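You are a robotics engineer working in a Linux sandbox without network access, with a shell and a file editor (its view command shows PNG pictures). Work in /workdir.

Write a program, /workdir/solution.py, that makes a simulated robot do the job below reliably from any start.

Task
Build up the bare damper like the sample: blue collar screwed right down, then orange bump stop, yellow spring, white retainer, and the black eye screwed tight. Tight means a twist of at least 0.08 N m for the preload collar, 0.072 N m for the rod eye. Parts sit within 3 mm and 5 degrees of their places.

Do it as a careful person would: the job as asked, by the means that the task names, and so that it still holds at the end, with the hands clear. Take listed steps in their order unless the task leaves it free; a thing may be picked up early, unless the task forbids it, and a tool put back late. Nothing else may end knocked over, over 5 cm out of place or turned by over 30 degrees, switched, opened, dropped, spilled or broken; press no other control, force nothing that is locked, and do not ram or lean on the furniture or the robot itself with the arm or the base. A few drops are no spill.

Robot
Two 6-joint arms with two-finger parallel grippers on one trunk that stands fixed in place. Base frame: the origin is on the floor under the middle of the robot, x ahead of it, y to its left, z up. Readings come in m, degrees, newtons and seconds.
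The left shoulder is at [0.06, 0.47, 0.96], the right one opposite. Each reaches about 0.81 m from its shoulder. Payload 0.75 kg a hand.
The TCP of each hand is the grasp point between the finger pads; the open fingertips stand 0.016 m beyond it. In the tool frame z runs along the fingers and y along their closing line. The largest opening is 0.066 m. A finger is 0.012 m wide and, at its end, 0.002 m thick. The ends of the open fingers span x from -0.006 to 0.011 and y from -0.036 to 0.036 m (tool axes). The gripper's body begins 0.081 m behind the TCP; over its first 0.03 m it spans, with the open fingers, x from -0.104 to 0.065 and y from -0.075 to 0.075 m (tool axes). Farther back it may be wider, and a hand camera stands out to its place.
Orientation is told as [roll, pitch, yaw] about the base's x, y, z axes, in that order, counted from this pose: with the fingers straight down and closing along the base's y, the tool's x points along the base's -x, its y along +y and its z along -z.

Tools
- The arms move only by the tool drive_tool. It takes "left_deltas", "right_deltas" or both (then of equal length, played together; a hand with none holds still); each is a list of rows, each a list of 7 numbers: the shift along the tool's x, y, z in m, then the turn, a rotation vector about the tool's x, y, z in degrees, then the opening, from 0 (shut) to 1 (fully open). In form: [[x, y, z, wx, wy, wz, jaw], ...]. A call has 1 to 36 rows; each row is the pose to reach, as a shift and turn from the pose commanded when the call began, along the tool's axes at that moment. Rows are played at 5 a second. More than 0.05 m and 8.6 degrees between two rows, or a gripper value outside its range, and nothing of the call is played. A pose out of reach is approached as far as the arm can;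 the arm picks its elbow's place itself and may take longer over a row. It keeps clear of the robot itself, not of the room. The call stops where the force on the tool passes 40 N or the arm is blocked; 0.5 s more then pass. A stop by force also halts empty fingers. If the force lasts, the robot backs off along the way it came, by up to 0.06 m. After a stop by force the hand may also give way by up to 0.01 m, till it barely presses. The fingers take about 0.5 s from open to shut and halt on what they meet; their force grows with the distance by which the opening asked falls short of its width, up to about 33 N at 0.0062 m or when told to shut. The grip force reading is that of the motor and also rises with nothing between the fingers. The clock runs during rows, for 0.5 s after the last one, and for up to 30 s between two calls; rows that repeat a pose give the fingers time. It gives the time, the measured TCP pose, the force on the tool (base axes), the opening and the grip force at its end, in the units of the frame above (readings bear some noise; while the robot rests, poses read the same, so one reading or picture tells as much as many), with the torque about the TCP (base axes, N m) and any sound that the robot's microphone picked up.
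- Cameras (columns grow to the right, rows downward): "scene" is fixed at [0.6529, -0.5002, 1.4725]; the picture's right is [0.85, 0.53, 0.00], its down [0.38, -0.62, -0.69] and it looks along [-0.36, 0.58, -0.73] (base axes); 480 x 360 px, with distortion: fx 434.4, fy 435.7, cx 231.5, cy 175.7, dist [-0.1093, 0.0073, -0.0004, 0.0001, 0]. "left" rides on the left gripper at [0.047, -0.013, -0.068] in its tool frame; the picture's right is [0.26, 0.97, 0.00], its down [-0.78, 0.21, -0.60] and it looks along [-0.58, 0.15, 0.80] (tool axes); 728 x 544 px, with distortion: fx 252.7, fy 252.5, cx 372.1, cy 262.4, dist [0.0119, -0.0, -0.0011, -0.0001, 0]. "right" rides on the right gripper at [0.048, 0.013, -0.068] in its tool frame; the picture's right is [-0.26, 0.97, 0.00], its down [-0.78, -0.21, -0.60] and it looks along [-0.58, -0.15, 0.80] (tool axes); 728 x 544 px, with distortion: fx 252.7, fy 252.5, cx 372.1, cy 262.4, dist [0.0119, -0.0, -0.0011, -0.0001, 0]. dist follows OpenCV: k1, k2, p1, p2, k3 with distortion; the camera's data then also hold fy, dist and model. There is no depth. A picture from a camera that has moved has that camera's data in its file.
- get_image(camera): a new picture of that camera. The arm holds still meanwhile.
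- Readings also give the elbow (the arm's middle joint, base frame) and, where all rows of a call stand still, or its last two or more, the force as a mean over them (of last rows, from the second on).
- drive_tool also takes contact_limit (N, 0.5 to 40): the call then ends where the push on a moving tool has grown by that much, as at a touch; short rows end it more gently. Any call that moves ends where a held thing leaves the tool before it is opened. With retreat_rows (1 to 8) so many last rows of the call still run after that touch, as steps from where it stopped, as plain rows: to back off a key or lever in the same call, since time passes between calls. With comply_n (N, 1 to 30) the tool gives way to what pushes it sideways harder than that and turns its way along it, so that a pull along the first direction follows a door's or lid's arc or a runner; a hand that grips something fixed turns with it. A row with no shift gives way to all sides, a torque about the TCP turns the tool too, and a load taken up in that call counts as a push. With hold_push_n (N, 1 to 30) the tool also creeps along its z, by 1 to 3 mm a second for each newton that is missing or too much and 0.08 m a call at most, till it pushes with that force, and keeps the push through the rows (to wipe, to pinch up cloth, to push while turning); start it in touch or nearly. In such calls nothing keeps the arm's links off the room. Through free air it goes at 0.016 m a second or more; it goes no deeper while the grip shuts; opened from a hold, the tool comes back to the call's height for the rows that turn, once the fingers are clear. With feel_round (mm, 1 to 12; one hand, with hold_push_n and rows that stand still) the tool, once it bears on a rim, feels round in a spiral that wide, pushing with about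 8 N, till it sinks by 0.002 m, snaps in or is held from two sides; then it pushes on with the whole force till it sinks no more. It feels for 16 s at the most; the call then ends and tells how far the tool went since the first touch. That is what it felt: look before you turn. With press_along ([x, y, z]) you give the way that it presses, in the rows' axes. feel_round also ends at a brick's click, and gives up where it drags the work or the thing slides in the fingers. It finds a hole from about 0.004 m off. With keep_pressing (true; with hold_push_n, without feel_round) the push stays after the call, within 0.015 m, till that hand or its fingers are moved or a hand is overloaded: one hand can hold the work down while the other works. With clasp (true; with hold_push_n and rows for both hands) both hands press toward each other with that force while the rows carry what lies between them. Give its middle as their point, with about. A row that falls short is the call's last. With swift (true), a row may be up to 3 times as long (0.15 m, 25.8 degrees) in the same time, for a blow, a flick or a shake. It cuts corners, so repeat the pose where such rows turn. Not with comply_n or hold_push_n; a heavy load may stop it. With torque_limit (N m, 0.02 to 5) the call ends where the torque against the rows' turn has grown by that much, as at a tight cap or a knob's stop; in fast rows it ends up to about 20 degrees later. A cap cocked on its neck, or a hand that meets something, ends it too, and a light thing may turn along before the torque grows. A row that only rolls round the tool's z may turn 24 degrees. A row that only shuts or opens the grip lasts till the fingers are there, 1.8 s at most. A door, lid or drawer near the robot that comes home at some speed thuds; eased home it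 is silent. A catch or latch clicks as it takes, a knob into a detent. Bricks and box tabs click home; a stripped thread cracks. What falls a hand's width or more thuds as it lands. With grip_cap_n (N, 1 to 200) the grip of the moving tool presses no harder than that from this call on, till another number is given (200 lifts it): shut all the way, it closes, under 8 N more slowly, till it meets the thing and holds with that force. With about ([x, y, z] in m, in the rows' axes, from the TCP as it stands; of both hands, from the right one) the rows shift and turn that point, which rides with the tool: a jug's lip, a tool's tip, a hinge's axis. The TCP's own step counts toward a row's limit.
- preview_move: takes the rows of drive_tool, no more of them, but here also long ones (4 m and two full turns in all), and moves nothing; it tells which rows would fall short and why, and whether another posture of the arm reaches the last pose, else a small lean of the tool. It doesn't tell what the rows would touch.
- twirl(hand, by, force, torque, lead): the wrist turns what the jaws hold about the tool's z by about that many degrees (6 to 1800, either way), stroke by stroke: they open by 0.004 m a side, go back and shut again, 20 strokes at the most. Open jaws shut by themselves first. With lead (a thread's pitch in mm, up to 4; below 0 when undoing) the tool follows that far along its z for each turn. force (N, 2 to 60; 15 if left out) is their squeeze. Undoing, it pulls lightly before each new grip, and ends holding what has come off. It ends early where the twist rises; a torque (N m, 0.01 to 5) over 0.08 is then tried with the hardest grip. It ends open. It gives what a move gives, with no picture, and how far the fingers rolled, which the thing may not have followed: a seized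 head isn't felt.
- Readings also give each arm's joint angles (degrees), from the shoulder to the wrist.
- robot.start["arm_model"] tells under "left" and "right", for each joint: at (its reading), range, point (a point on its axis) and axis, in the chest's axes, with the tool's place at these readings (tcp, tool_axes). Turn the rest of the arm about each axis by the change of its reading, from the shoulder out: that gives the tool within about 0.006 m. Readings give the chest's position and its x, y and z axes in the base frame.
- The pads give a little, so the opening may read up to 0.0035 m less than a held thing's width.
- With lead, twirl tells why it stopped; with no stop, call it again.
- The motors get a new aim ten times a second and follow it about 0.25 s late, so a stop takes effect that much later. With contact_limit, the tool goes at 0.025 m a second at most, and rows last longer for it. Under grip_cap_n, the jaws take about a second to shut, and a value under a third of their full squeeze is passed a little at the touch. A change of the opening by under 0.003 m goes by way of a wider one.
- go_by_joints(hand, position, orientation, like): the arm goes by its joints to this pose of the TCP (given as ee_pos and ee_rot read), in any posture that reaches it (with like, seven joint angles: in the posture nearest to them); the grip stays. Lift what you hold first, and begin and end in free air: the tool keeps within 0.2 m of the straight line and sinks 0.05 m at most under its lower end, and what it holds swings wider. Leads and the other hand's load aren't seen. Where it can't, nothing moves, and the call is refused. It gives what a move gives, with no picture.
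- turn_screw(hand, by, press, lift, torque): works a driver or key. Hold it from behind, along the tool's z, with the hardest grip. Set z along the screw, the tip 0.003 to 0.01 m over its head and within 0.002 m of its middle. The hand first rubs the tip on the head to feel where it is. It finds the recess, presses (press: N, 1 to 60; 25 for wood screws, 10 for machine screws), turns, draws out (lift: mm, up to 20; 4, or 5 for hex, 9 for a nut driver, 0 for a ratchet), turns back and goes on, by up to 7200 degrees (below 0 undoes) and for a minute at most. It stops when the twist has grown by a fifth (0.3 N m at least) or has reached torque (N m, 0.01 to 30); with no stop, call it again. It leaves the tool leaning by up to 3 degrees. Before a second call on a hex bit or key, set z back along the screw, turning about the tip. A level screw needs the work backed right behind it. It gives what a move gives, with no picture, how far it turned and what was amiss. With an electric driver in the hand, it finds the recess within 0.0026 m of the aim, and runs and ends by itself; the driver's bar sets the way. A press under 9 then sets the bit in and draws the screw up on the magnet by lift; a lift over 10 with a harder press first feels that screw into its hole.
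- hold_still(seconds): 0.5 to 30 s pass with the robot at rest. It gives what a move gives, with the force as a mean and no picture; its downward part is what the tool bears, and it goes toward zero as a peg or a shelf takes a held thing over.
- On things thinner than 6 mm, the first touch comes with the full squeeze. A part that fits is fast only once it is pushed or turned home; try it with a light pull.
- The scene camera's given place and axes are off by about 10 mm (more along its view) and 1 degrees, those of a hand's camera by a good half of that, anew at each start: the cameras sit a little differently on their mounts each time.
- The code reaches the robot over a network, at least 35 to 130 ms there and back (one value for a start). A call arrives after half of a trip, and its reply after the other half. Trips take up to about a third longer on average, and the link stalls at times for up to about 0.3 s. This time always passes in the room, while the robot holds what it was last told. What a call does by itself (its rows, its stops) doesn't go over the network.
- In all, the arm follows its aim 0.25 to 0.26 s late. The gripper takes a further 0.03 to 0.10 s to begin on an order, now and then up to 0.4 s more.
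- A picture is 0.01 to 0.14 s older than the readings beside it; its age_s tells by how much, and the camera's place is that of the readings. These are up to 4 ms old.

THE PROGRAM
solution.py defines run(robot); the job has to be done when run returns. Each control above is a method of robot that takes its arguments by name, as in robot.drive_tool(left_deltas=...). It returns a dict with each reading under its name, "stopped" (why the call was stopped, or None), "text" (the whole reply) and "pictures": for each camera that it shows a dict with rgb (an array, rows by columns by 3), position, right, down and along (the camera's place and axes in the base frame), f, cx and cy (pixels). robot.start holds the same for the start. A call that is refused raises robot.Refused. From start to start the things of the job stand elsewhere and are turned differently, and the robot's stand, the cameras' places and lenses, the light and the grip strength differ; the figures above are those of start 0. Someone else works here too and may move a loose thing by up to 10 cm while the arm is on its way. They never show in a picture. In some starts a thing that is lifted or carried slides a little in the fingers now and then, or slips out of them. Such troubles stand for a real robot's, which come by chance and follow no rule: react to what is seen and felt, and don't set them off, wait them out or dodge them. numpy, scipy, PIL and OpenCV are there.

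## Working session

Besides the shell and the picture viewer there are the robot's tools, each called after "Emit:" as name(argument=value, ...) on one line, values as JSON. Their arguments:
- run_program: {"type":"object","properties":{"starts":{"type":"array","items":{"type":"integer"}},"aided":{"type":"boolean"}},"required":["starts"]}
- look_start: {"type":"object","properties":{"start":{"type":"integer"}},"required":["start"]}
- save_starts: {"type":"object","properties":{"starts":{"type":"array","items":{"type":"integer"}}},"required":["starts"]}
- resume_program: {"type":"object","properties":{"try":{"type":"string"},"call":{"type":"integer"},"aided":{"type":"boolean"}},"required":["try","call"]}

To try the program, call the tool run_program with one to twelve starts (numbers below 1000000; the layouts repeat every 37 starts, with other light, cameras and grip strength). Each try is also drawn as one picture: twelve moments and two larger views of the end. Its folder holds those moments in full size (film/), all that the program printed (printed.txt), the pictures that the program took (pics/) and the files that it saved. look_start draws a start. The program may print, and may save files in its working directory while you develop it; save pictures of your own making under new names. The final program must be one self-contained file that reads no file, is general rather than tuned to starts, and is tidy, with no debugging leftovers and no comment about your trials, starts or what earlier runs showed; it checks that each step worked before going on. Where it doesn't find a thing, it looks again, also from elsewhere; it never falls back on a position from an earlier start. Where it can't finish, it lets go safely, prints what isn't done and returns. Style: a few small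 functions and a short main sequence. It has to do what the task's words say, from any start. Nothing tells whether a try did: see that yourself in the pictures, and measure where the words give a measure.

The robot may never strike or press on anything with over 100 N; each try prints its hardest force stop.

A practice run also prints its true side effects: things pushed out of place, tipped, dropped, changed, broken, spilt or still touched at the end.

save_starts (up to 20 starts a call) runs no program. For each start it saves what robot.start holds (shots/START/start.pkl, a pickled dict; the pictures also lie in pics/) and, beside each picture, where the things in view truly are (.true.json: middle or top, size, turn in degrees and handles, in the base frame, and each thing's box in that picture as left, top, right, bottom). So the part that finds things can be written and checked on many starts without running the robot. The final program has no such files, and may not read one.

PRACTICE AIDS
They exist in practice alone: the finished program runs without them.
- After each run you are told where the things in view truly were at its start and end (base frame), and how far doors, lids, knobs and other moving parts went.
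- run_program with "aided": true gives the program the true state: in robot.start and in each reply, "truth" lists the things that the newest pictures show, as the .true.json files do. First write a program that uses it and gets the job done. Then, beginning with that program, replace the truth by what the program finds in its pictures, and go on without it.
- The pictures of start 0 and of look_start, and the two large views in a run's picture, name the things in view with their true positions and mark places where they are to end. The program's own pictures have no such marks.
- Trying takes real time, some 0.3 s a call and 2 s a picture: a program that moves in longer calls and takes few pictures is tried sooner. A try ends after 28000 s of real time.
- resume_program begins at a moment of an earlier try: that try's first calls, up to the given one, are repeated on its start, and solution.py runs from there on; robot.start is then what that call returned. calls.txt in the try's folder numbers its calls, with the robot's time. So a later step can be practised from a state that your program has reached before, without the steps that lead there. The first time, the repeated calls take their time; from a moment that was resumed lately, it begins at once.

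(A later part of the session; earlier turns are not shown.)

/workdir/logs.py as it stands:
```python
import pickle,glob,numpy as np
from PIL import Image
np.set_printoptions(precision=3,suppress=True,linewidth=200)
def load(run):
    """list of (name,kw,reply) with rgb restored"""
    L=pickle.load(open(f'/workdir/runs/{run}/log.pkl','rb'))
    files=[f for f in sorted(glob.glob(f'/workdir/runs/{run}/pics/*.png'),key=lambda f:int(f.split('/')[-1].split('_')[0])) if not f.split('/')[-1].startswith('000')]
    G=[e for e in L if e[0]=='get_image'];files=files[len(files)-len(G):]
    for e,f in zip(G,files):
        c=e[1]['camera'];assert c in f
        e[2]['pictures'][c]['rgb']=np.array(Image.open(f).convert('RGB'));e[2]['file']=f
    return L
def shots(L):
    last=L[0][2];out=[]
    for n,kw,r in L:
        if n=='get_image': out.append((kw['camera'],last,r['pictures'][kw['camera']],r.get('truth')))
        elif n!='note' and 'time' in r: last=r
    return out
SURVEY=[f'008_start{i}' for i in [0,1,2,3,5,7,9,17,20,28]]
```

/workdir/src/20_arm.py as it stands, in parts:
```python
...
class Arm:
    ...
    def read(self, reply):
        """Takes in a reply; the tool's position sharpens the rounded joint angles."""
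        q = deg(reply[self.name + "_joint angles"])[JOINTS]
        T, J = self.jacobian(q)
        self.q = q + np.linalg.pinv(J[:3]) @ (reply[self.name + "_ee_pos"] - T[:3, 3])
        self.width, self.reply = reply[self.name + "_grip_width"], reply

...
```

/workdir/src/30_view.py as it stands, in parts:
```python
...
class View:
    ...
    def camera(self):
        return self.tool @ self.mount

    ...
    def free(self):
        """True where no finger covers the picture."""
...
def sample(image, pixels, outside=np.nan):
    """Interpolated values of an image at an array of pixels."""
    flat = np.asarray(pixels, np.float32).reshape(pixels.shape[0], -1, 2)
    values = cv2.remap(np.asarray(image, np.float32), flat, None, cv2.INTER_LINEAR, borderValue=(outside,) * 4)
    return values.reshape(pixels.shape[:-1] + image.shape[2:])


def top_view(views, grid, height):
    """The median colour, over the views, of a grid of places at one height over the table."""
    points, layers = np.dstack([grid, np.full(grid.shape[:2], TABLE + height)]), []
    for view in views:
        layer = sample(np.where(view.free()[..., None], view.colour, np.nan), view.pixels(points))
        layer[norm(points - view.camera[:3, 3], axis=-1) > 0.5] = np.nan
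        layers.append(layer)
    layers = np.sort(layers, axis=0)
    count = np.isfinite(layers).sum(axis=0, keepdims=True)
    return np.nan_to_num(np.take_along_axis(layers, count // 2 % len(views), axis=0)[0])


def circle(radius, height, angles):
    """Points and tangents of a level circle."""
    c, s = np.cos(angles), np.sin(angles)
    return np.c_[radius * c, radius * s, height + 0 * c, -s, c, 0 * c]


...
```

```bash
cd /workdir; cat src/70_hold.py src/80_job.py; cat harness.py lib.py solution.py
```

```text
# ---------------------------------------------------------------- a part in the hand

IN_HAND = [0.003, 0.0007, 0.003, 0.01, 0.03, 0.01]
PECKS = [(0, 0), (-1, 0), (1, 0), (0, 0), (-2, 0), (0, 1), (0, -1), (2, 0), (-3, 0), (-1.5, 1.2), (-1.5, -1.2),
         (1.5, 1.2), (1.5, -1.2), (3, 0), (-4, 0), (4, 0)]      # mm, away from the camera and across
PITCH = 0.001                                   # of both threads
GENTLE, FIRM = 0.05, 0.2                        # torques that end a stroke: to find a thread's end, to tighten


class Hold:
    """A part between the fingers of an arm, and the work on the damper with it."""

    def __init__(self, calibration, arm, part, lean, yaws):
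        self.calibration, self.arm, self.part, self.lean, self.yaws = calibration, arm, part, lean, yaws
        self.seat = inv(grasp(part, lean))      # the part's pose in the tool's frame
        self.foot, self.yaw = calibration.stand(0)[:3, 3], yaws[len(yaws) // 2]

    @property
    def place(self):
        return self.arm.tool @ self.seat

    @property
    def height(self):
        return self.place[2, 3] - self.foot[2]

    def at(self, height, yaw=None, aside=(0, 0)):
        """The tool's pose for the part on the damper's axis."""
        return spot(self.foot, self.yaw if yaw is None else yaw, height) @ pose((*aside, 0)) @ inv(self.seat)

    def holds(self):
        return self.arm.jaw == 0 and abs(self.arm.width - self.part.width) < 0.003

    def feel(self):
        if not self.holds():
            raise Failed("it is not in the fingers")

    def look(self):
        """Follows any slide of the part in the fingers."""
        self.feel()
        view = View(self.arm)
        seen = fit_part(self.part, [(view, view.mount)], self.seat, IN_HAND, 0.008)
        ray, slide = unit(self.seat[:3, 3] - view.mount[:3, 3]), gap(seen, self.seat)
        across = slide[:3] - ray * (slide[:3] @ ray)
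        print('  in hand', (slide * 1000).round(1), 'across', (norm(across) * 1000).round(1), 'along', (slide[:3] @ ray * 1000).round(1), TRUTH(self.part, self.place), TRUTH(self.part, self.arm.tool @ seen))  # dev
        self.seat = seen if norm(across) > 0.0018 or norm(slide[:3]) > 0.003 else pose(across) @ self.seat
        return view

    def sight(self, view):
        """Finds the damper's axis at the part's height anew; gives the damper's pose."""
        height = self.place[2, 3] - TABLE
        stand = self.calibration.sight(view, [(self.part.radius, height, height + self.part.height)])
        self.foot = carry(stand, (height - 0.012) * UP) - (height - 0.012) * UP
        return stand

    def lower(self, height, pace=0.004, **options):
        self.arm.move(self.at(height), pace, rest=2, **options)
        self.feel()

    def peck(self, top, aside):
        """Lines the part up just over a height and lets the shoulder alone lower it; True if it goes on."""
        arm, point = self.arm, self.seat[:3, 3]
        T, J = arm.jacobian(arm.q + arm.errors[:6])
        way = J[:3, 1] + np.cross(J[3:, 1], T[:3, :3] @ point)
        entry = carry(self.at(top, aside=aside), point)
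        arm.settle(entry + 0.005 * way / way[2], point, within=(0.0006, 0.002), tries=6)
        before = self.place[:3, 3]  # dev
        arm.lead[1:3] = 1, 0
        aim = np.r_[arm.aim[0], (arm.q + arm.lag(arm.lead))[1:3], arm.aim[3:]]
        for sink in (self.height - top + 0.004, 0.003, 0.003):
            aim[1] -= sink / way[2]
            arm.drive([(arm.aim + aim) / 2] + [aim] * 3, free=False)
            print('  peck', aside * 1000, ((before - self.foot) @ turn(self.yaw * UP) * 1000).round(1), ((self.place[:3, 3] - self.foot) @ turn(self.yaw * UP) * 1000).round(1))  # dev
            if self.height < top - 0.0025:
                return True
        return False

    def slip_over(self, top):
        """Brings the part's hole over what ends at that height, and feels for it in a growing pattern."""
        for count, aside in enumerate(PECKS):
            self.lower(top + 0.011, free=count == 0)
            if count % 2 == 0:
                self.sight(self.look())
            if self.peck(top, np.array(aside) / 1000):
                return
        raise Failed("it does not go on")

    def swing(self, yaw, height, pace=7.5, **options):
        """Turns the hand about the damper's axis, by `pace` degrees a row; True if it met resistance."""
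        start, last = self.height, self.yaw + (yaw_of(self.place) - self.yaw + np.pi) % (2 * np.pi) - np.pi
        steps = np.linspace(0, 1, int(abs(yaw - last) / deg(pace)) + 2)[1:]
        self.yaw = yaw
        return bool(self.arm.follow([self.at(start + (height - start) * min(1, 3 * s), last + s * (yaw - last))
                                     for s in steps], **options)["stopped"])

    def let_go(self):
        self.arm.grip(2 * self.part.radius + 0.014)
        self.seat = inv(grasp(self.part, self.lean))

    def take(self, height, yaw):
        """Grips the part where it sits on the damper."""
        height -= 0.002 * (self.part is COLLAR)
        self.swing(yaw, height)
        self.arm.settle(self.foot + height * UP, self.seat[:3, 3], within=(0.0015, 0.002), tries=5)
        self.arm.grip(0)
        self.feel()

    def screw(self):
        """Turns the part stroke by stroke until two strokes in a row meet the thread's end, and tightens it."""
        first, last, left, stops = self.yaws[-1], self.yaws[0], self.part.thread, []
        self.swing(first, self.height - 0.001, free=False)
        while stops[-2:] != [True, True]:
            if left < -0.004 or len(stops) > 60:
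                raise Failed("it does not get tight")
            end = max(last, first - deg(60)) if any(stops[-3:]) or left < 0 else last
            push = 0.003 if len(stops) < 2 else 0.001
            stops.append(self.swing(end, self.height - push, free=False, torque_limit=GENTLE))
            print('  stroke', len(stops), ((self.place[:3, 3] - self.foot) * 1000).round(1), round(np.degrees(first - yaw_of(self.place))) % 360, self.arm.width, (self.arm.reply["stopped"] or '').split(': the ')[-1][:6], TRUTH(self.part))  # dev
            left -= PITCH * ((first - yaw_of(self.place) + 1) % (2 * np.pi) - 1) / (2 * np.pi)
            self.let_go()
            self.take(self.part.seat + max(0, left), first)
        self.swing(first - deg(50), self.height, pace=3, free=False, torque_limit=FIRM)
        print('  firm', round(left * 1000, 2), round(np.degrees(first - yaw_of(self.place))) % 360, (self.arm.reply["stopped"] or '').split(': the ')[-1][:6], TRUTH(self.part))  # dev
        for _ in range(EXTRA):  # dev
            self.let_go(); self.take(self.part.seat, first); self.swing(first - deg(50), self.height, pace=3, free=False, torque_limit=FIRM)  # dev
            print('  extra', round(np.degrees(first - yaw_of(self.place))) % 360, (self.arm.reply["stopped"] or '').split(': the ')[-1][:6], TRUTH(self.part))  # dev

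    def work_in(self):
        """Presses the retainer into the spring, twisting it to and fro so that the spring finds the middle."""
        middle, calm = self.yaws[len(self.yaws) // 2], 0
        for count in range(10):
            yaw = np.clip(middle + deg(30) * (-1) ** count, self.yaws[0], self.yaws[-1])
            self.swing(yaw, min(self.height, self.part.seat + 0.002) - 0.004 - 0.001 * count * (calm == 0), free=False)
            self.feel()
            print('  twist', ((self.place[:3, 3] - self.foot) * 1000).round(1), self.arm.reply[self.arm.name + '_ft_force'], TRUTH(self.part), TRUTH(SPRING))  # dev
            calm += self.height < self.part.seat + 0.0017
            if calm == 2:
                return

    def work_home(self):
        """Leads the part down to its seat, lets go and sees that it sits there."""
        part = self.part
        for _ in range(4):
            if part is SPRING:
                self.lower(part.seat + 0.009, free=False)
                self.sight(self.look())
                self.arm.settle(self.foot + (part.seat + 0.004) * UP, self.seat[:3, 3], (0.0006, 0.003), 5, free=False)
            self.lower(min(self.height, part.seat + part.thread) - 0.001, free=False)
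            print('  down', ((self.place[:3, 3] - self.foot) * 1000).round(1), TRUTH(part))  # dev
            if part.thread:
                self.screw()
            if part is RETAINER:
                self.work_in()
            felt = self.height if part is RETAINER else 0
            self.let_go()
            view = View(self.arm)
            height = height_on_rod(part, view, inv(self.sight(view)) @ view.camera)
            print('  seen', round((height - part.seat) * 1000, 1), TRUTH(part))  # dev
            if max(height, felt) < part.seat + 0.002:
                return
            self.take(max(height, felt), self.yaws[len(self.yaws) // 2])
        raise Failed("it does not come down to its seat")


# ---------------------------------------------------------------- the job

SURVEY = [((0.30, 0.20, 1.02), (0, -15, -20)), ((0.28, 0.10, 1.00), (0, -20, 5)), ((0.36, 0.06, 0.97), (0, -10, 45)),
          ((0.34, 0.00, 0.98), (0, -5, -55)), ((0.42, 0.10, 0.97), (15, 10, -45)), ((0.45, 0.12, 0.98), (0, -15, -100)),
          ((0.50, 0.20, 0.98), (0, -20, -140)), ((0.32, 0.22, 0.96), (0, -35, -55))]      # for the left arm
CLEAR = 0.175                                   # height over the table at which things may pass anywhere
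ATTEMPTS = 5
ON_TABLE = [0.01, 0.01, 0.001, 1e-4, 1e-4, 1e-4]


def mirrored(arm, position, angles):
    return pose(np.multiply(position, [1, arm.side, 1]), attitude(*np.multiply(angles, [arm.side, 1, arm.side])))


class Bench:
    """What is known of the arms and of the things on the table."""

    def __init__(self, robot):
        self.arms = [Arm(robot, "right"), Arm(robot, "left")]
        self.places, self.mounted, self.clutter = {}, [], np.zeros((0, 4))

    def park(self, arm):
        home = mirrored(arm, (0.25, 0.38, 1.05), (0, 0, 0))
        if norm(gap(home, arm.tool)[:3]) > 0.05:
            arm.move(home, pace=0.045)

    def use(self, arm):
        self.park(self.arms[arm is self.arms[0]])

    def tour(self, arm, stations):
        self.use(arm)
        for position, angles in stations:
            arm.move(mirrored(arm, position, angles), pace=0.045, jaw=OPENING, rest=4)
            yield View(arm)

    def look_round(self):
        return [view for arm in self.arms for view in self.tour(arm, SURVEY)]

    def survey(self):
        views = self.look_round()
        self.calibration = Calibration(self.arms, views)
        self.calibration.place_stands(*find_stands(views, GRID, top_view(views, GRID, 0.006)))
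        self.take_stock(views)

    def take_stock(self, views):
        """Finds the parts that are still loose, and what else stands in the hands' way."""
        top, self.places = top_view(views, GRID, 0.009), {}
        for part in PARTS[len(self.mounted):]:
            for score, place in rank_places(part, views, top, self.calibration.stands)[:1]:
                print('  stock', part.name, round(score, 2), TRUTH(part, place))  # dev
                if score > 0.55:
                    self.places[part] = place[:3, 3]
        cells = GRID[::8, ::8][(cv2.blur(top[..., 0], (5, 5)) < 0.5)[::8, ::8] & (top[::8, ::8, 0] > 0)]
        for x, y, radius, _ in self.posts(clutter=False):
            cells = cells[norm(cells - (x, y), axis=1) > radius + 0.008]
        self.clutter = np.c_[cells, np.tile([0.006, 0.055], (len(cells), 1))]

    @property
    def foot(self):
        """The middle of the damper's stand, on the table."""
        return self.calibration.stand(0)[:3, 3]

    def posts(self, without=None, damper=True, clutter=True):
        """What stands on the table, as rows of x, y, radius and top."""
        rows = [(*place[:2], part.radius + 0.001, part.height) for part, place in self.places.items()
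                if part is not without]
        for k in range(not damper, 2):
            shapes = [(0.044, 0.008), (BLOCK[0], BLOCK[2]), (CAP[0], BODY[2]), (ROD[0], ROD[2])]
            shapes += [(radius, top) for radius, _, top in self.calibration.covers[k]]
            rows += [(*self.calibration.stands[k, :2], *shape) for shape in shapes]
        return np.vstack([rows] + [self.clutter] * clutter)

    def plan(self, part):
        """The cheapest way to bring a part to the damper: arm, lean, yaw at the table, yaws at the damper."""
        best = np.inf, None
        for arm, lean in itertools.product(self.arms, LEANS):
            yaws = mount_yaws(arm, part, self.foot, lean, self.posts(part, damper=False))
            cost, yaw = mount_cost(part, yaws) + abs(lean - LEANS[0]) / 12, None
            if cost < best[0] and part in self.places:
                extra, yaw = best_pick(arm, part, self.places[part], lean, self.posts(part))
                cost += extra
            best = min(best, (cost, (arm, lean, yaw, yaws)), key=lambda way: way[0])
        if best[1] is None:
            raise Failed("no hand can bring it to the damper")
        print(part.name, 'plan', round(best[0], 2), best[1][0].name, best[1][1], best[1][2] and round(np.degrees(best[1][2])), np.degrees([best[1][3][0], best[1][3][-1]]).round())  # dev
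        return best[1]

    def travel(self, arm, T, below=0.02, **options):
        """Goes to a pose over all things; `below` is how far the load hangs under the TCP."""
        height = TABLE + CLEAR + below
        for end in (arm.tool, T):
            arm.move(arm.drawn_in(pose(max(0, height - end[2, 3]) * UP) @ end), **options)
        arm.move(T, rest=3, **options)

    def withdraw(self, arm):
        """Opens the fingers and lifts the hand straight up."""
        if arm.jaw == 0:
            arm.grip(arm.width + 0.016)
        rise = TABLE + CLEAR + 0.02 - arm.tool[2, 3]
        if rise > 0.01:
            arm.move(arm.drawn_in(pose(rise * UP) @ arm.tool), pace=0.015, free=False)

    def pick(self, held, yaw):
        """Goes down on a part, looking at it on the way, and lifts it. Gives the pose in which it gripped."""
        arm, part, hold = held.arm, held.part, inv(held.seat)
        place, views = pose(self.places[part]), []
        self.travel(arm, arm.drawn_in(spot(place[:3, 3], yaw, 0.05 if part is SPRING else 0.075) @ hold), jaw=OPENING)
        for rise, within in ((0.028, 0.012), (0.007, 0.008), (0, 0.005)):
            views.append(View(arm))
            place = fit_part(part, [(view, view.camera) for view in views], place, ON_TABLE, within)
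            match = agreement(part, views[-1], inv(place) @ views[-1].camera) or 0
            print('  place', round(match, 2), TRUTH(part, place))  # dev
            if not match > 0.25:
                raise Failed("it is not where it was")
            target = spot(place[:3, 3], yaw, rise) @ hold
            if rise:
                arm.move(target, pace=0.008, rest=2, jaw=2 * part.radius + 0.018)
            arm.settle(target[:3, 3], within=(0.002, 0.004) if rise else (0.0008, 0.001))
        arm.grip(0)
        print('  grip', (gap(target, arm.tool) * 1000).round(1), arm.width)  # dev
        gripped = arm.tool
        held.seat = inv(gripped) @ spot(place[:3, 3], yaw)
        held.seat[1, 3] = 0
        held.feel()
        arm.move(pose(0.03 * UP) @ gripped, pace=0.008, rest=3)
        held.look()
        return spot(place[:3, 3], yaw)

    def put_down(self, held, place):
        self.travel(held.arm, pose(0.015 * UP) @ place @ inv(held.seat), below=inv(held.seat)[2, 3])
        held.arm.move(pose(-0.001 * UP) @ place @ inv(held.seat), pace=0.004, rest=3, free=False)
        held.let_go()

    def bring(self, held, yaw):
        """Carries a part from the table and slips it over the rod; if it will not go on, it is put back."""
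        place = self.pick(held, yaw)
        try:
            self.travel(held.arm, held.at(ROD[2] + 0.02), below=inv(held.seat)[2, 3])
            if held.part in (COLLAR, SPRING):
                held.sight(held.look())
            held.slip_over({COLLAR: BODY[2], SPRING: STOP.seat + STOP.height}.get(held.part, ROD[2]))
        except Failed:
            if held.holds():
                self.put_down(held, place)
            raise

    def reach(self, held):
        """Grips a part that has come to lie on the damper."""
        part = held.part
        self.travel(held.arm, held.at(ROD[2] + 0.02), jaw=2 * part.radius + 0.02)
        held.arm.move(held.at(part.seat + 0.008), pace=0.008, rest=3)
        view = View(held.arm)
        held.take(height_on_rod(part, view, inv(held.sight(view)) @ view.camera), held.yaw)

    def install(self, part):
        """Puts one part on the damper; after a mishap it looks round and starts again."""
        for _ in range(ATTEMPTS):
            try:
                arm, lean, yaw, yaws = self.plan(part)
                held = Hold(self.calibration, arm, part, lean, yaws)
                self.use(arm)
                if part in self.places:
                    self.bring(held, yaw)
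                else:
                    self.reach(held)
                held.work_home()
                self.withdraw(arm)
                self.places.pop(part, None)
                self.mounted.append(part)
                self.calibration.covers[0].append((part.radius, part.seat, part.seat + part.height))
                return
            except Failed as trouble:
                print(f"The {part.name}: {trouble}.")
                EVENT(part, trouble)  # dev
                for arm in self.arms:
                    self.withdraw(arm)
                self.take_stock(self.look_round())
        raise Failed(f"the {part.name} could not be put on")


def run(robot):
    bench = Bench(robot)
    try:
        bench.survey()
        CHECK('survey', bench)  # dev
        for part in PARTS:
            bench.install(part)
        print("The damper is built up.")
    except (Failed, robot.Refused) as trouble:
        print(f"Stopped: {trouble}. Not done: {', '.join(part.name for part in PARTS[len(bench.mounted):])}.")
    for arm in bench.arms:
        bench.withdraw(arm)
        bench.park(arm)
"""dev harness: checkpoints for resume_program"""
import pickle,glob,os,sys,traceback,time
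import lib
from lib import *
from rec import Rec
def getpart(n): return [p for p in PARTS if p.name==n][0]
Part.__reduce__=lambda s:(getpart,(s.name,))
class P(pickle.Pickler):
    def persistent_id(s,o): return 'robot' if isinstance(o,Rec) else None
def calls(robot): return robot.base+len([e for e in robot.log if e[0] not in('note','start') and 'refused' not in e[2]])
def dbg(*a,**k):
    with open('dbg.txt','a') as f: print(*a,file=f,**k)
if "runs" in os.getcwd() or os.path.basename(sys.argv[0]) in ("replay.py",) or not os.path.basename(sys.argv[0]).startswith(("t_","-")): lib.print=dbg
def save(robot,name,state):
    n=calls(robot)
    with open(f'ck_{name}.pkl','wb') as f: P(f).dump((n,state))
    dbg(f'== checkpoint {name} call {n}')
def load(robot,run,name):
    class U(pickle.Unpickler):
        def persistent_load(s,i): return robot
    n,state=U(open(f'/workdir/runs/{run}/ck_{name}.pkl','rb')).load()
    if robot is not None: robot.base=n
    for a in (state if isinstance(state,Bench) else state[0]).arms:
        if not hasattr(a,'band'): a.band=np.array([a.bias-SLACK,a.bias+SLACK]);a.lead=np.zeros(6)
    return state
def wrap(f):
    def run(robot):
        robot=Rec(robot);robot.base=0
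        def TRUTH(part,place=None):
            t=tr(robot,TN[part.name])
            if not t: return 'T?'
            if place is None: return f"T{np.round(np.array(t['centre'])*1000).astype(int)} y{t['yaw']:.0f} t{t['tilt']}"
            return f"E{((carry(place,(0.037 if part is SPRING else part.height/2)*UP)-t['centre'])*1000).round(1)} t{t['tilt']}/{np.degrees(np.arccos(min(1,place[2,2]))):.0f}"
        lib.TRUTH=TRUTH
        lib.CHECK=lambda n,state:save(robot,n,state)
        def EVENT(part,trouble):
            last=[e for e in robot.log if e[0]=='drive_tool' and 'time' in e[2]][-1]
            h='left' if 'left_deltas' in last[1] else 'right'
            m=f"!! call {calls(robot)} {part.name}: {trouble} hand z{last[2][h+'_ee_pos'][2]} {TRUTH(part)}";print(m);dbg(m)
        lib.EVENT=EVENT
        try: f(robot)
        except Exception as e: dbg(traceback.format_exc());print(repr(e))
        robot.save()
        print(' | '.join(p.name.split()[-1]+' '+TRUTH(p) for p in PARTS))
    return run
def tr(robot,name):
    for t in robot.truth or []:
        if t['name']==name: return t
TN={'blue collar':'preload collar','orange bump stop':'bump stop','yellow spring':'coil spring','white retainer':'spring retainer','black rod eye':'rod eye'}
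def tell(robot,part,label=''):
    t=tr(robot,TN[part.name])
    print('  TRUTH',label,part.name,t and {k:t[k] for k in('centre','yaw','tilt','foot_top_z')})
_drive=Arm.drive
def drive(s,aims,*a,**k):
    q0,a0=s.q.copy(),s.aim.copy()
    r=_drive(s,aims,*a,**k)
    if isinstance(s.robot,Rec): s.robot.note('drive',s.name,a0,np.array(aims),q0,s.q.copy(),s.band.copy())
    return r
Arm.drive=drive
lib.EXTRA=0
import glob
for _f in sorted(glob.glob('/workdir/src/*.py')): exec(compile(open(_f).read(),_f,'exec'))
np.set_printoptions(precision=3,suppress=True,linewidth=200)
import sys
sys.path.insert(0,'/workdir')
import harness
harness.lib.EXTRA=2
run=harness.wrap(harness.lib.run)
```

```bash
cd /workdir; cat rec.py replay.py off.py t_log.py; ls runs | tail -12; free -m
```

```text
import pickle, os
class Rec:
    """dev wrapper: logs all calls (without rgb)"""
    def __init__(s,robot):
        s.r=robot;s.start=robot.start;s.Refused=robot.Refused;s.log=[('start',{},s.strip(robot.start))];s.truth=robot.start.get('truth')
    def strip(s,r):
        r=dict(r)
        if r.get('pictures'): r['pictures']={c:{k:v for k,v in p.items() if k!='rgb'} for c,p in r['pictures'].items()}
        return r
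    def __getattr__(s,n):
        f=getattr(s.r,n)
        def g(**kw):
            try: r=f(**kw)
            except s.Refused as e:
                s.log.append((n,kw,{'refused':str(e)}));raise
            if r.get('truth') is not None: s.truth=r['truth']
            s.log.append((n,kw,s.strip(r)));return r
        return g
    def note(s,*a): s.log.append(('note',{},a))
    def save(s): pickle.dump(s.log,open('log.pkl','wb'))
"""python replay.py RUN : runs solution.py against the logged replies of a run (offline debugging)"""
import sys,os,importlib,logs
class End(BaseException): pass
class Replay:
    class Refused(Exception): pass
    def __init__(s,run):
        s.L=[e for e in logs.load(run) if e[0]!='note'];s.start=s.L[0][2];s.i=1
    def __getattr__(s,n):
        def f(**kw):
            if s.i>=len(s.L) or s.L[s.i][0]!=n: raise End(f'log ends/differs at {s.i}: {n}')
            s.i+=1;return s.L[s.i-1][2]
        return f
if __name__=='__main__':
    R=Replay(sys.argv[1]);sys.path.insert(0,'/workdir');os.makedirs('/tmp/rp',exist_ok=True);os.chdir('/tmp/rp')
    import solution
    try: solution.run(R)
    except End as e: print(e)
from lib import *
import logs,time,pickle,sys
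from montage import montage
class Fake:
    def __init__(s,start): s.start=start
def replay(run):
    L=logs.load(run);R=Fake(L[0][2]);arms=[Arm(R,'right'),Arm(R,'left')];vs=[]
    for h,r,p,t in logs.shots(L):
        a=arms[h=='left'];a.read(r);v=View(a,p);v.truth=t;vs.append(v)
    return L,arms,vs
def u8(im): return (np.clip(im*215,0,255)).astype(np.uint8)
def show(view,pts,sc=5,box=None,pad=12,cols=((255,0,0),(0,255,0),(0,255,255))):
    if box is None:
        al=np.vstack(pts);lo=al.min(0)-pad;hi=al.max(0)+pad;box=(max(0,int(lo[0])),max(0,int(lo[1])),min(728,int(hi[0])),min(544,int(hi[1])))
    im=cv2.resize(view.rgb[box[1]:box[3],box[0]:box[2]].astype(np.uint8),None,fx=sc,fy=sc,interpolation=cv2.INTER_CUBIC)
    for P,c in zip(pts,cols):
        for u in P: cv2.circle(im,tuple(((u+.5-box[:2])*sc-.5).round().astype(int).tolist()),1,c,-1)
    return im
def pe(e): return f'{np.degrees(e[:6]).round(2)} {(e[6:9]*1000).round(1)} {np.degrees(e[9:]).round(2)}'
def views_of(run,ck='survey'):
    "bench at a checkpoint and all views of the run (calibrated), each with .n (call number), .truth, .file"
    import harness
    b=harness.load(None,run,ck);L=logs.load(run);vs=[];last=L[0][2];n=0
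    for name,kw,r in L[1:]:
        if name=='note': continue
        n+=1
        if name=='get_image':
            a=b.arms[kw['camera']=='left'];a.read(last);v=View(a,r['pictures'][kw['camera']]);v.n=n;v.truth={t['name']:t for t in r.get('truth') or []};v.file=r['file'];vs.append(v)
        elif 'time' in r: last=r
    return b,vs
import sys,logs,numpy as np
L=logs.pickle.load(open(f'runs/{sys.argv[1]}/log.pkl','rb'))
a=int(sys.argv[2]) if len(sys.argv)>2 else 0
b=int(sys.argv[3]) if len(sys.argv)>3 else 10**9
n=0
for name,kw,r in L[1:]:
    if name=='note': continue
    n+=1
    if n<a or n>b or name=='get_image': continue
    if 'refused' in r: print(n,name,r);continue
    h='left' if 'left_deltas' in kw or kw.get('hand')=='left' else 'right'
    rows=kw.get(h+'_deltas',[[0]*7])
    print(n,h[0],len(rows),np.round(np.array(rows[-1])*[1000,1000,1000,1,1,1,66],1),'|',r['time'],np.round(r[h+'_ee_pos'],4),r[h+'_joint angles'],'F',r[h+'_ft_force'],'M',r[h+'_moment'],r[h+'_grip_width'],r[h+'_gripper_force'],r['stopped'] or '',{k:v for k,v in kw.items() if 'deltas' not in k} or '')
019_start0
020_start0
021_start0
022_start0
022_start1
022_start2
022_start3
022_start5
022_start7
023_start2
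024_start1
024_start2
               total        used        free      shared  buff/cache   available
Mem:            3984         319        3201          13         687        3665
Swap:              0           0           0
```

```bash
cd /workdir; python - <<'EOF'
import re
p='src/30_view.py';s=open(p).read()
old=s[s.index('    points, layers = np.dstack'):s.index('def circle')]
new='''    points = np.dstack([grid, np.full(grid.shape[:2], TABLE + height)]).astype(np.float32)
    layers = np.empty((len(views),) + points.shape, np.float16)
    for view, layer in zip(views, layers):
        pixels = np.vstack([view.pixels(strip) for strip in np.array_split(points, 8)])
        layer[:] = sample(np.where(view.free()[..., None], view.colour, np.nan), pixels)
        layer[norm(points - view.camera[:3, 3], axis=-1) > 0.5] = np.nan
    layers.sort(axis=0)
    count = sum(np.isfinite(layer) for layer in layers)[None]
    return np.nan_to_num(np.take_along_axis(layers, count // 2 % len(views), axis=0)[0]).astype(np.float32)


'''
open(p,'w').write(s.replace(old,new))
EOF
python t_mem.py 022_start1
cat > build.py <<'EOF'
"""python build.py [out] : concatenates src/*.py without the dev lines"""
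import glob,sys
text=''.join(l for f in sorted(glob.glob('/workdir/src/*.py')) for l in open(f) if not l.rstrip().endswith('# dev'))
out=sys.argv[1] if len(sys.argv)>1 else '/workdir/final.py'
open(out,'w').write(text);compile(text,out,'exec');print(out,text.count('\n'),'lines')
EOF
python build.py; python -m pyflakes final.py 2>&1 | head; cp solution.py dev_solution.py
```

```text
start 175 175 1.1
look 193 193 1.4
cal 327 327 4.3
top 364 328 5.3
stands 437 305 6.2
place 437 305 7.9
  stock blue collar 0.85 
  stock orange bump stop 0.99 
  stock yellow spring 0.75 
  stock white retainer 1.0 
  stock black rod eye 0.9 
stock 437 306 11.1
/workdir/final.py 1171 lines
python3.13: No module named pyflakes
```

Emit:
run_program(starts=[0,4,6,7,8,10,11,12], aided=true)

```text
start 0: the program ran to its end; ended at 839 s after 444 calls; force stops 0; side effects: none; picture: runs/025_start0/film.png
truly, at the start (base frame, m): bump stop middle [0.316, 0.022, 0.756], turned -69.0 degrees; coil spring middle [0.354, 0.153, 0.787], turned -109.0 degrees; spring retainer middle [0.524, -0.143, 0.754], turned -100.0 degrees; preload collar middle [0.384, 0.054, 0.754], turned -77.0 degrees; rod eye middle [0.415, -0.05, 0.765], turned 19.0 degrees; wheel nut middle [0.442, 0.216, 0.78], turned -75.0 degrees; wheel nut middle [0.41, 0.247, 0.78], turned -25.0 degrees; hub carrier middle [0.445, 0.216, 0.766], turned -75.0 degrees; hub carrier middle [0.411, 0.25, 0.766], turned -25.0 degrees; model shock absorber middle [0.482, 0.178, 0.757], turned -45.0 degrees; model shock absorber middle [0.507, 0.153, 0.757], turned -45.0 degrees; shock absorber rod middle [0.5, 0.196, 0.757], slid to -0.0 (shut 0.0, open 0.011); tester switch middle [0.516, 0.247, 0.78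], slid to 0.0 (shut 0.0, open 0.01); shock absorber rod middle [0.525, 0.171, 0.757], slid to -0.0 (shut 0.0, open 0.011); tester knob middle [0.541, 0.265, 0.782], turned to 45.0 degrees (shut 0.0, open 135.0); drive shaft middle [0.402, 0.345, 0.753], turned -49.0 degrees
truly, at the end (base frame, m): bump stop middle [0.478, -0.004, 0.844], turned -80.0 degrees; coil spring middle [0.477, -0.004, 0.833], turned -110.0 degrees; spring retainer middle [0.477, -0.003, 0.869], turned -116.0 degrees; preload collar middle [0.477, -0.004, 0.791], turned -73.0 degrees; rod eye middle [0.477, -0.004, 0.889], turned -38.0 degrees; drive shaft middle [0.402, 0.345, 0.753], turned -49.0 degrees; drive shaft middle [0.417, 0.361, 0.753], turned -39.0 degrees; gearbox cover middle [0.332, 0.57, 0.761], turned -139.0 degrees; model rear wing middle [0.488, 0.417, 0.781], turned 39.0 degrees; hub carrier middle [0.411, 0.25, 0.766], turned -25.0 degrees; hub carrier middle [0.445, 0.216, 0.766], turned -75.0 degrees; tester switch middle [0.516, 0.247, 0.78], slid to 0.0 (shut 0.0, open 0.01); tester knob middle [0.541, 0.265, 0.782], turned to 45.0 degrees (shut 0.0, open 135.0); nine volt battery middle [0.564, 0.311, 0.778], turned -45.0 degrees; model shock absorber middle [0.482, 0.178, 0.757], turned -45.0 degrees; shock absorber rod middle [0.5, 0.196, 0.757], slid to -0.0 (shut 0.0, open 0.011)
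truly, parts that move: shock absorber rod slides from 0 (shut) to 11 (open) mm: -0 at the start, -0 to -0 on the way, -0 at the end; tester switch slides from 0 (shut) to 10 (open) mm: 0 at the start, 0 to 0 on the way, 0 at the end; tester knob turns from 0 (shut) to 135 (open) degrees: 45 at the start, 45 to 45 on the way, 45 at the end; servo arm turns from -70 (shut) to 70 (open) degrees: 20 at the start, 20 to 20 on the way, 20 at the end; top desk cabinet drawer slides from 0 (shut) to 315 (open) mm: 0 at the start, 0 to 0 on the way, 0 at the end
collar T[477  -4 791] y-73 t0 | stop T[478  -4 844] y-80 t0 | spring T[477  -4 833] y-110 t0 | retainer T[477  -3 869] y-116 t0 | eye T[477  -4 889] y-38 t0

start 4: the program ran to its end; ended at 928 s after 477 calls; force stops 0; side effects: none; picture: runs/025_start4/film.png
truly, at the start (base frame, m): bump stop middle [0.29, -0.026, 0.756], turned -161.0 degrees; coil spring middle [0.381, 0.045, 0.787], turned 85.0 degrees; spring retainer middle [0.396, -0.177, 0.754], turned 146.0 degrees; preload collar middle [0.348, -0.012, 0.754], turned 54.0 degrees; rod eye middle [0.394, -0.314, 0.765], turned -60.0 degrees; wheel nut middle [0.565, 0.09, 0.78], turned -120.0 degrees; model shock absorber middle [0.567, 0.035, 0.757], turned -90.0 degrees; model shock absorber middle [0.567, 0.0, 0.757], turned -90.0 degrees; hub carrier middle [0.567, 0.089, 0.766], turned -120.0 degrees; hub carrier middle [0.568, 0.136, 0.766], turned -70.0 degrees; shock absorber rod middle [0.592, 0.035, 0.757], slid to -0.0 (shut 0.0, open 0.011); shock absorber rod middle [0.592, 0.0, 0.757], slid to -0.0 (shut 0.0, open 0.011); narrow model wheel middle [0.575, -0.185, 0.771], turned -40.0 degrees; tester switch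 middle [0.64, 0.06, 0.78], slid to 0.0 (shut 0.0, open 0.01); wide model wheel middle [0.58, -0.29, 0.776], turned -90.0 degrees
truly, at the end (base frame, m): bump stop middle [0.435, -0.09, 0.844], turned 103.0 degrees; coil spring middle [0.435, -0.09, 0.833], turned 70.0 degrees; spring retainer middle [0.435, -0.09, 0.87], turned 96.0 degrees; preload collar middle [0.435, -0.09, 0.792], turned 44.0 degrees; rod eye middle [0.543, 0.145, 0.757], turned 52.0 degrees; cooling head middle [0.41, -0.505, 0.764], turned -90.0 degrees; cylinder liner middle [0.39, -0.575, 0.755], turned -90.0 degrees; silencer middle [0.515, -0.478, 0.757], turned -90.0 degrees; wide model wheel middle [0.58, -0.29, 0.776], turned -90.0 degrees
truly, parts that move: shock absorber rod slides from 0 (shut) to 11 (open) mm: -0 at the start, -0 to -0 on the way, -0 at the end; tester switch slides from 0 (shut) to 10 (open) mm: 0 at the start, 0 to 0 on the way, 0 at the end; tester knob turns from 0 (shut) to 135 (open) degrees: 45 at the start, 45 to 45 on the way, 45 at the end; servo arm turns from -70 (shut) to 70 (open) degrees: 20 at the start, 20 to 20 on the way, 20 at the end; top desk cabinet drawer slides from 0 (shut) to 315 (open) mm: 0 at the start, 0 to 0 on the way, 0 at the end
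!! call 269 black rod eye: it is not in the fingers hand z0.9053 T[543 145 757] y52 t89
!! call 312 black rod eye: it is not in the fingers hand z0.8962 T[543 145 757] y52 t89
!! call 355 black rod eye: it is not in the fingers hand z0.8969 T[543 145 757] y52 t89
!! call 398 black rod eye: it is not in the fingers hand z0.8973 T[543 145 757] y52 t89
!! call 441 black rod eye: it is not in the fingers hand z0.8982 T[543 145 757] y52 t89
collar T[435 -90 792] y44 t0 | stop T[435 -90 844] y103 t0 | spring T[435 -90 833] y70 t0 | retainer T[435 -90 870] y96 t0 | eye T[543 145 757] y52 t89

start 6: the program ran to its end; ended at 797 s after 411 calls; force stops 0; side effects: none; picture: runs/025_start6/film.png
truly, at the start (base frame, m): bump stop middle [0.393, -0.007, 0.756], turned -110.0 degrees; coil spring middle [0.463, 0.005, 0.787], turned 108.0 degrees; spring retainer middle [0.461, -0.237, 0.754], turned 89.0 degrees; preload collar middle [0.506, -0.064, 0.754], turned -166.0 degrees; rod eye middle [0.382, -0.229, 0.765], turned -159.0 degrees; hub carrier middle [0.618, 0.086, 0.766], turned -70.0 degrees; hub carrier middle [0.617, 0.038, 0.766], turned -120.0 degrees; model shock absorber middle [0.617, -0.015, 0.757], turned -90.0 degrees; model shock absorber middle [0.617, -0.05, 0.757], turned -90.0 degrees; shock absorber rod middle [0.642, -0.015, 0.757], slid to -0.0 (shut 0.0, open 0.011); shock absorber rod middle [0.642, -0.05, 0.757], slid to -0.0 (shut 0.0, open 0.011); tester switch middle [0.69, 0.01, 0.78], slid to 0.0 (shut 0.0, open 0.01); drive shaft middle [0.678, 0.16, 0.753], turned -94.0 degrees
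truly, at the end (base frame, m): bump stop middle [0.485, -0.14, 0.844], turned -126.0 degrees; coil spring middle [0.486, -0.14, 0.833], turned 50.0 degrees; spring retainer middle [0.485, -0.14, 0.869], turned 68.0 degrees; preload collar middle [0.485, -0.14, 0.791], turned -68.0 degrees; rod eye middle [0.485, -0.14, 0.889], turned -174.0 degrees; cylinder liner middle [0.44, -0.625, 0.755], turned -90.0 degrees
truly, parts that move: shock absorber rod slides from 0 (shut) to 11 (open) mm: -0 at the start, -0 to -0 on the way, -0 at the end; tester switch slides from 0 (shut) to 10 (open) mm: 0 at the start, 0 to 0 on the way, 0 at the end; tester knob turns from 0 (shut) to 135 (open) degrees: 45 at the start, 45 to 45 on the way, 45 at the end; servo arm turns from -70 (shut) to 70 (open) degrees: 20 at the start, 20 to 20 on the way, 20 at the end; top desk cabinet drawer slides from 0 (shut) to 315 (open) mm: 0 at the start, 0 to 0 on the way, 0 at the end; second desk cabinet drawer slides from 0 (shut) to 315 (open) mm: 0 at the start, 0 to 0 on the way, 0 at the end
!! call 42 blue collar: it is not where it was hand z0.791 T[ 571 -102  754] y-165 t0
collar T[ 485 -140  791] y-68 t0 | stop T[ 485 -140  844] y-126 t0 | spring T[ 486 -140  833] y50 t0 | retainer T[ 485 -140  869] y68 t0 | eye T[ 485 -140  889] y-174 t0

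start 7: the program ran to its end; ended at 760 s after 393 calls; force stops 0; side effects: none; picture: runs/025_start7/film.png
truly, at the start (base frame, m): bump stop middle [0.324, 0.1, 0.756], turned 142.0 degrees; coil spring middle [0.497, 0.148, 0.787], turned 178.0 degrees; spring retainer middle [0.461, -0.078, 0.754], turned -38.0 degrees; preload collar middle [0.51, 0.097, 0.754], turned -178.0 degrees; rod eye middle [0.349, -0.107, 0.765], turned 16.0 degrees; narrow model wheel middle [0.575, -0.085, 0.771], turned -40.0 degrees; wide model wheel middle [0.58, -0.19, 0.776], turned -90.0 degrees; model shock absorber middle [0.567, 0.1, 0.757], turned -90.0 degrees; model shock absorber middle [0.567, 0.135, 0.757], turned -90.0 degrees
truly, at the end (base frame, m): bump stop middle [0.435, 0.01, 0.844], turned 144.0 degrees; coil spring middle [0.435, 0.009, 0.833], turned 155.0 degrees; spring retainer middle [0.435, 0.01, 0.869], turned 25.0 degrees; preload collar middle [0.435, 0.01, 0.791], turned -85.0 degrees; rod eye middle [0.435, 0.01, 0.889], turned -32.0 degrees; cooling head middle [0.41, -0.405, 0.764], turned -90.0 degrees; cylinder liner middle [0.39, -0.475, 0.755], turned -90.0 degrees; silencer middle [0.515, -0.378, 0.757], turned -90.0 degrees; wheel nut middle [0.565, 0.235, 0.78], turned -70.0 degrees
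truly, parts that move: shock absorber rod slides from 0 (shut) to 11 (open) mm: -0 at the start, -0 to -0 on the way, -0 at the end; tester switch slides from 0 (shut) to 10 (open) mm: 0 at the start, 0 to 0 on the way, 0 at the end; tester knob turns from 0 (shut) to 135 (open) degrees: 45 at the start, 45 to 45 on the way, 45 at the end; servo arm turns from -70 (shut) to 70 (open) degrees: 20 at the start, 20 to 20 on the way, 20 at the end
collar T[435  10 791] y-85 t0 | stop T[435  10 844] y144 t0 | spring T[435   9 833] y155 t0 | retainer T[435  10 869] y25 t0 | eye T[435  10 889] y-32 t0

start 8: the program ran to its end; ended at 808 s after 401 calls; force stops 1, the hardest at 40 N; side effects: none; picture: runs/025_start8/film.png
truly, at the start (base frame, m): bump stop middle [0.294, 0.051, 0.756], turned 130.0 degrees; coil spring middle [0.451, 0.218, 0.787], turned -142.0 degrees; spring retainer middle [0.391, -0.06, 0.754], turned 134.0 degrees; preload collar middle [0.449, 0.118, 0.754], turned 126.0 degrees; rod eye middle [0.326, -0.1, 0.765], turned 68.0 degrees; narrow model wheel middle [0.575, -0.085, 0.771], turned -40.0 degrees; wide model wheel middle [0.58, -0.19, 0.776], turned -90.0 degrees; hub carrier middle [0.567, 0.189, 0.766], turned -120.0 degrees; model shock absorber middle [0.567, 0.135, 0.757], turned -90.0 degrees; model shock absorber middle [0.567, 0.1, 0.757], turned -90.0 degrees; hub carrier middle [0.568, 0.236, 0.766], turned -70.0 degrees; shock absorber rod middle [0.592, 0.135, 0.757], slid to -0.0 (shut 0.0, open 0.011); cooling head middle [0.41, -0.405, 0.764], turned -90.0 degrees; shock absorber rod middle [0.592, 0.1, 0.757], slid to -0.0 (shut 0.0, open 0.011); tester switch middle [0.64, 0.16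, 0.78], slid to 0.0 (shut 0.0, open 0.01); silencer middle [0.515, -0.378, 0.757], turned -90.0 degrees
truly, at the end (base frame, m): bump stop middle [0.435, 0.01, 0.844], turned -138.0 degrees; coil spring middle [0.435, 0.009, 0.833], turned -169.0 degrees; spring retainer middle [0.435, 0.01, 0.869], turned 119.0 degrees; preload collar middle [0.435, 0.01, 0.791], turned 89.0 degrees; rod eye middle [0.435, 0.01, 0.889], turned 48.0 degrees; cooling head middle [0.41, -0.405, 0.764], turned -90.0 degrees; cylinder liner middle [0.39, -0.475, 0.755], turned -90.0 degrees; silencer middle [0.515, -0.378, 0.757], turned -90.0 degrees; wheel nut middle [0.565, 0.235, 0.78], turned -70.0 degrees
truly, parts that move: shock absorber rod slides from 0 (shut) to 11 (open) mm: -0 at the start, -0 to -0 on the way, -0 at the end; tester switch slides from 0 (shut) to 10 (open) mm: 0 at the start, 0 to 0 on the way, 0 at the end; tester knob turns from 0 (shut) to 135 (open) degrees: 45 at the start, 45 to 45 on the way, 45 at the end; servo arm turns from -70 (shut) to 70 (open) degrees: 20 at the start, 20 to 20 on the way, 20 at the end; top desk cabinet drawer slides from 0 (shut) to 315 (open) mm: 0 at the start, 0 to 0 on the way, 0 at the end
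!! call 159 orange bump stop: the hand met something hand z0.7648 T[294  52 756] y118 t0
collar T[435  10 791] y89 t0 | stop T[435  10 844] y-138 t0 | spring T[435   9 833] y-169 t0 | retainer T[435  10 869] y119 t0 | eye T[435  10 889] y48 t0

start 10: the program ran to its end; ended at 406 s after 206 calls; force stops 0; side effects: none; picture: runs/025_start10/film.png
truly, at the start (base frame, m): bump stop middle [0.318, 0.037, 0.756], turned 158.0 degrees; coil spring middle [0.402, -0.053, 0.787], turned -101.0 degrees; spring retainer middle [0.346, -0.324, 0.754], turned -148.0 degrees; preload collar middle [0.335, -0.105, 0.754], turned 67.0 degrees; rod eye middle [0.363, -0.271, 0.765], turned 126.0 degrees; hub carrier middle [0.567, 0.038, 0.766], turned -120.0 degrees; model shock absorber middle [0.567, -0.015, 0.757], turned -90.0 degrees; model shock absorber middle [0.567, -0.05, 0.757], turned -90.0 degrees; hub carrier middle [0.568, 0.086, 0.766], turned -70.0 degrees; shock absorber rod middle [0.592, -0.015, 0.757], slid to -0.0 (shut 0.0, open 0.011); shock absorber rod middle [0.592, -0.05, 0.757], slid to -0.0 (shut 0.0, open 0.011); tester switch middle [0.64, 0.01, 0.78], slid to 0.0 (shut 0.0, open 0.01)
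truly, at the end (base frame, m): bump stop middle [0.435, -0.14, 0.844], turned 104.0 degrees; coil spring middle [0.434, -0.139, 0.833], turned -102.0 degrees; spring retainer middle [0.337, -0.332, 0.754], turned -148.0 degrees; preload collar middle [0.435, -0.14, 0.791], turned 26.0 degrees; rod eye middle [0.363, -0.271, 0.765], turned 126.0 degrees; cooling head middle [0.41, -0.555, 0.764], turned -90.0 degrees; wide model wheel middle [0.58, -0.34, 0.776], turned -90.0 degrees; narrow model wheel middle [0.575, -0.235, 0.771], turned -40.0 degrees; silencer middle [0.515, -0.528, 0.757], turned -90.0 degrees; top desk cabinet drawer middle [0.405, -0.19, 0.526], slid to 0.0 (shut 0.0, open 0.315); wide model wheel middle [0.685, -0.34, 0.776], turned -65.0 degrees; narrow model wheel middle [0.68, -0.235, 0.771], turned -15.0 degrees; model shock absorber middle [0.567, -0.05, 0.757], turned -90.0 degrees; shock absorber rod middle [0.592, -0.05, 0.757], slid to -0.0 (shut 0.0, open 0.011); model shock absorber middle [0.567, -0.015, 0.757], turned -90.0 degrees; shock absorber rod middle [0.592, -0.015, 0.757], slid to -0.0 (shut 0.0, open 0.011)
truly, parts that move: shock absorber rod slides from 0 (shut) to 11 (open) mm: -0 at the start, -0 to -0 on the way, -0 at the end; tester switch slides from 0 (shut) to 10 (open) mm: 0 at the start, 0 to 0 on the way, 0 at the end; tester knob turns from 0 (shut) to 135 (open) degrees: 45 at the start, 45 to 45 on the way, 45 at the end; servo arm turns from -70 (shut) to 70 (open) degrees: 20 at the start, 20 to 20 on the way, 20 at the end; top desk cabinet drawer slides from 0 (shut) to 315 (open) mm: 0 at the start, 0 to 0 on the way, 0 at the end; second desk cabinet drawer slides from 0 (shut) to 315 (open) mm: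 0 at the start, 0 to 0 on the way, 0 at the end
Refused('row 3 steps farther than a row can; nothing moved')
collar T[ 435 -140  791] y26 t0 | stop T[ 435 -140  844] y104 t0 | spring T[ 434 -139  833] y-102 t0 | retainer T[ 337 -332  754] y-148 t0 | eye T[ 363 -271  765] y126 t0

start 11: the program ran to its end; ended at 913 s after 472 calls; force stops 0; side effects: none; picture: runs/025_start11/film.png
truly, at the start (base frame, m): bump stop middle [0.387, 0.034, 0.756], turned 115.0 degrees; coil spring middle [0.398, 0.214, 0.787], turned 138.0 degrees; spring retainer middle [0.394, -0.189, 0.754], turned 61.0 degrees; preload collar middle [0.449, 0.088, 0.754], turned 82.0 degrees; rod eye middle [0.39, -0.051, 0.765], turned -131.0 degrees; wheel nut middle [0.615, 0.19, 0.78], turned -120.0 degrees; hub carrier middle [0.617, 0.189, 0.766], turned -120.0 degrees; hub carrier middle [0.618, 0.236, 0.766], turned -70.0 degrees; model shock absorber middle [0.617, 0.135, 0.757], turned -90.0 degrees; model shock absorber middle [0.617, 0.1, 0.757], turned -90.0 degrees; shock absorber rod middle [0.642, 0.135, 0.757], slid to -0.0 (shut 0.0, open 0.011); narrow model wheel middle [0.625, -0.085, 0.771], turned -40.0 degrees; wide model wheel middle [0.63, -0.19, 0.776], turned -90.0 degrees; shock absorber rod middle [0.642, 0.1, 0.757], slid to -0.0 (shut 0.0, open 0.011); cooling head middle [0.46, -0.405, 0.764], turned -90.0 degrees; tester switch middle [0.69, 0.16, 0.78], slid to 0.0 (shut 0.0, open 0.01)
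truly, at the end (base frame, m): bump stop middle [0.485, 0.01, 0.844], turned 123.0 degrees; coil spring middle [0.486, 0.01, 0.833], turned 113.0 degrees; spring retainer middle [0.485, 0.01, 0.869], turned 95.0 degrees; preload collar middle [0.485, 0.01, 0.791], turned 79.0 degrees; rod eye middle [0.485, 0.01, 0.889], turned -139.0 degrees; cooling head middle [0.46, -0.405, 0.764], turned -90.0 degrees; cylinder liner middle [0.44, -0.475, 0.755], turned -90.0 degrees; silencer middle [0.565, -0.378, 0.757], turned -90.0 degrees
truly, parts that move: shock absorber rod slides from 0 (shut) to 11 (open) mm: -0 at the start, -0 to -0 on the way, -0 at the end; tester switch slides from 0 (shut) to 10 (open) mm: 0 at the start, 0 to 0 on the way, 0 at the end; servo arm turns from -70 (shut) to 70 (open) degrees: 20 at the start, 20 to 20 on the way, 20 at the end; tester knob turns from 0 (shut) to 135 (open) degrees: 45 at the start, 45 to 45 on the way, 45 at the end; top desk cabinet drawer slides from 0 (shut) to 315 (open) mm: 0 at the start, 0 to 0 on the way, 0 at the end
!! call 135 blue collar: it is not in the fingers hand z0.8168 T[485  10 791] y79 t0
!! call 289 white retainer: it is not where it was hand z0.798 T[ 414 -112  754] y57 t0
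collar T[485  10 791] y79 t0 | stop T[485  10 844] y123 t0 | spring T[486  10 833] y113 t0 | retainer T[485  10 869] y95 t0 | eye T[485  10 889] y-139 t0

start 12: the program ran to its end; ended at 728 s after 358 calls; force stops 0; side effects: none; picture: runs/025_start12/film.png
truly, at the start (base frame, m): bump stop middle [0.46, 0.026, 0.756], turned 102.0 degrees; coil spring middle [0.364, 0.11, 0.787], turned -163.0 degrees; spring retainer middle [0.481, -0.142, 0.754], turned -147.0 degrees; preload collar middle [0.443, 0.077, 0.754], turned 60.0 degrees; rod eye middle [0.412, -0.101, 0.765], turned -79.0 degrees; narrow model wheel middle [0.625, -0.135, 0.771], turned -40.0 degrees; wide model wheel middle [0.63, -0.24, 0.776], turned -90.0 degrees; cooling head middle [0.46, -0.455, 0.764], turned -90.0 degrees; model shock absorber middle [0.617, 0.05, 0.757], turned -90.0 degrees
truly, at the end (base frame, m): bump stop middle [0.485, -0.04, 0.844], turned 129.0 degrees; coil spring middle [0.486, -0.041, 0.833], turned -163.0 degrees; spring retainer middle [0.485, -0.04, 0.869], turned 59.0 degrees; preload collar middle [0.485, -0.04, 0.791], turned 36.0 degrees; rod eye middle [0.485, -0.04, 0.889], turned -137.0 degrees; cooling head middle [0.46, -0.455, 0.764], turned -90.0 degrees; cylinder liner middle [0.44, -0.525, 0.755], turned -90.0 degrees; silencer middle [0.565, -0.428, 0.757], turned -90.0 degrees
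truly, parts that move: shock absorber rod slides from 0 (shut) to 11 (open) mm: -0 at the start, -0 to -0 on the way, -0 at the end; tester switch slides from 0 (shut) to 10 (open) mm: 0 at the start, 0 to 0 on the way, 0 at the end; tester knob turns from 0 (shut) to 135 (open) degrees: 45 at the start, 45 to 45 on the way, 45 at the end; servo arm turns from -70 (shut) to 70 (open) degrees: 20 at the start, 20 to 20 on the way, 20 at the end
collar T[485 -40 791] y36 t0 | stop T[485 -40 844] y129 t0 | spring T[486 -41 833] y-163 t0 | retainer T[485 -40 869] y59 t0 | eye T[485 -40 889] y-137 t0
```

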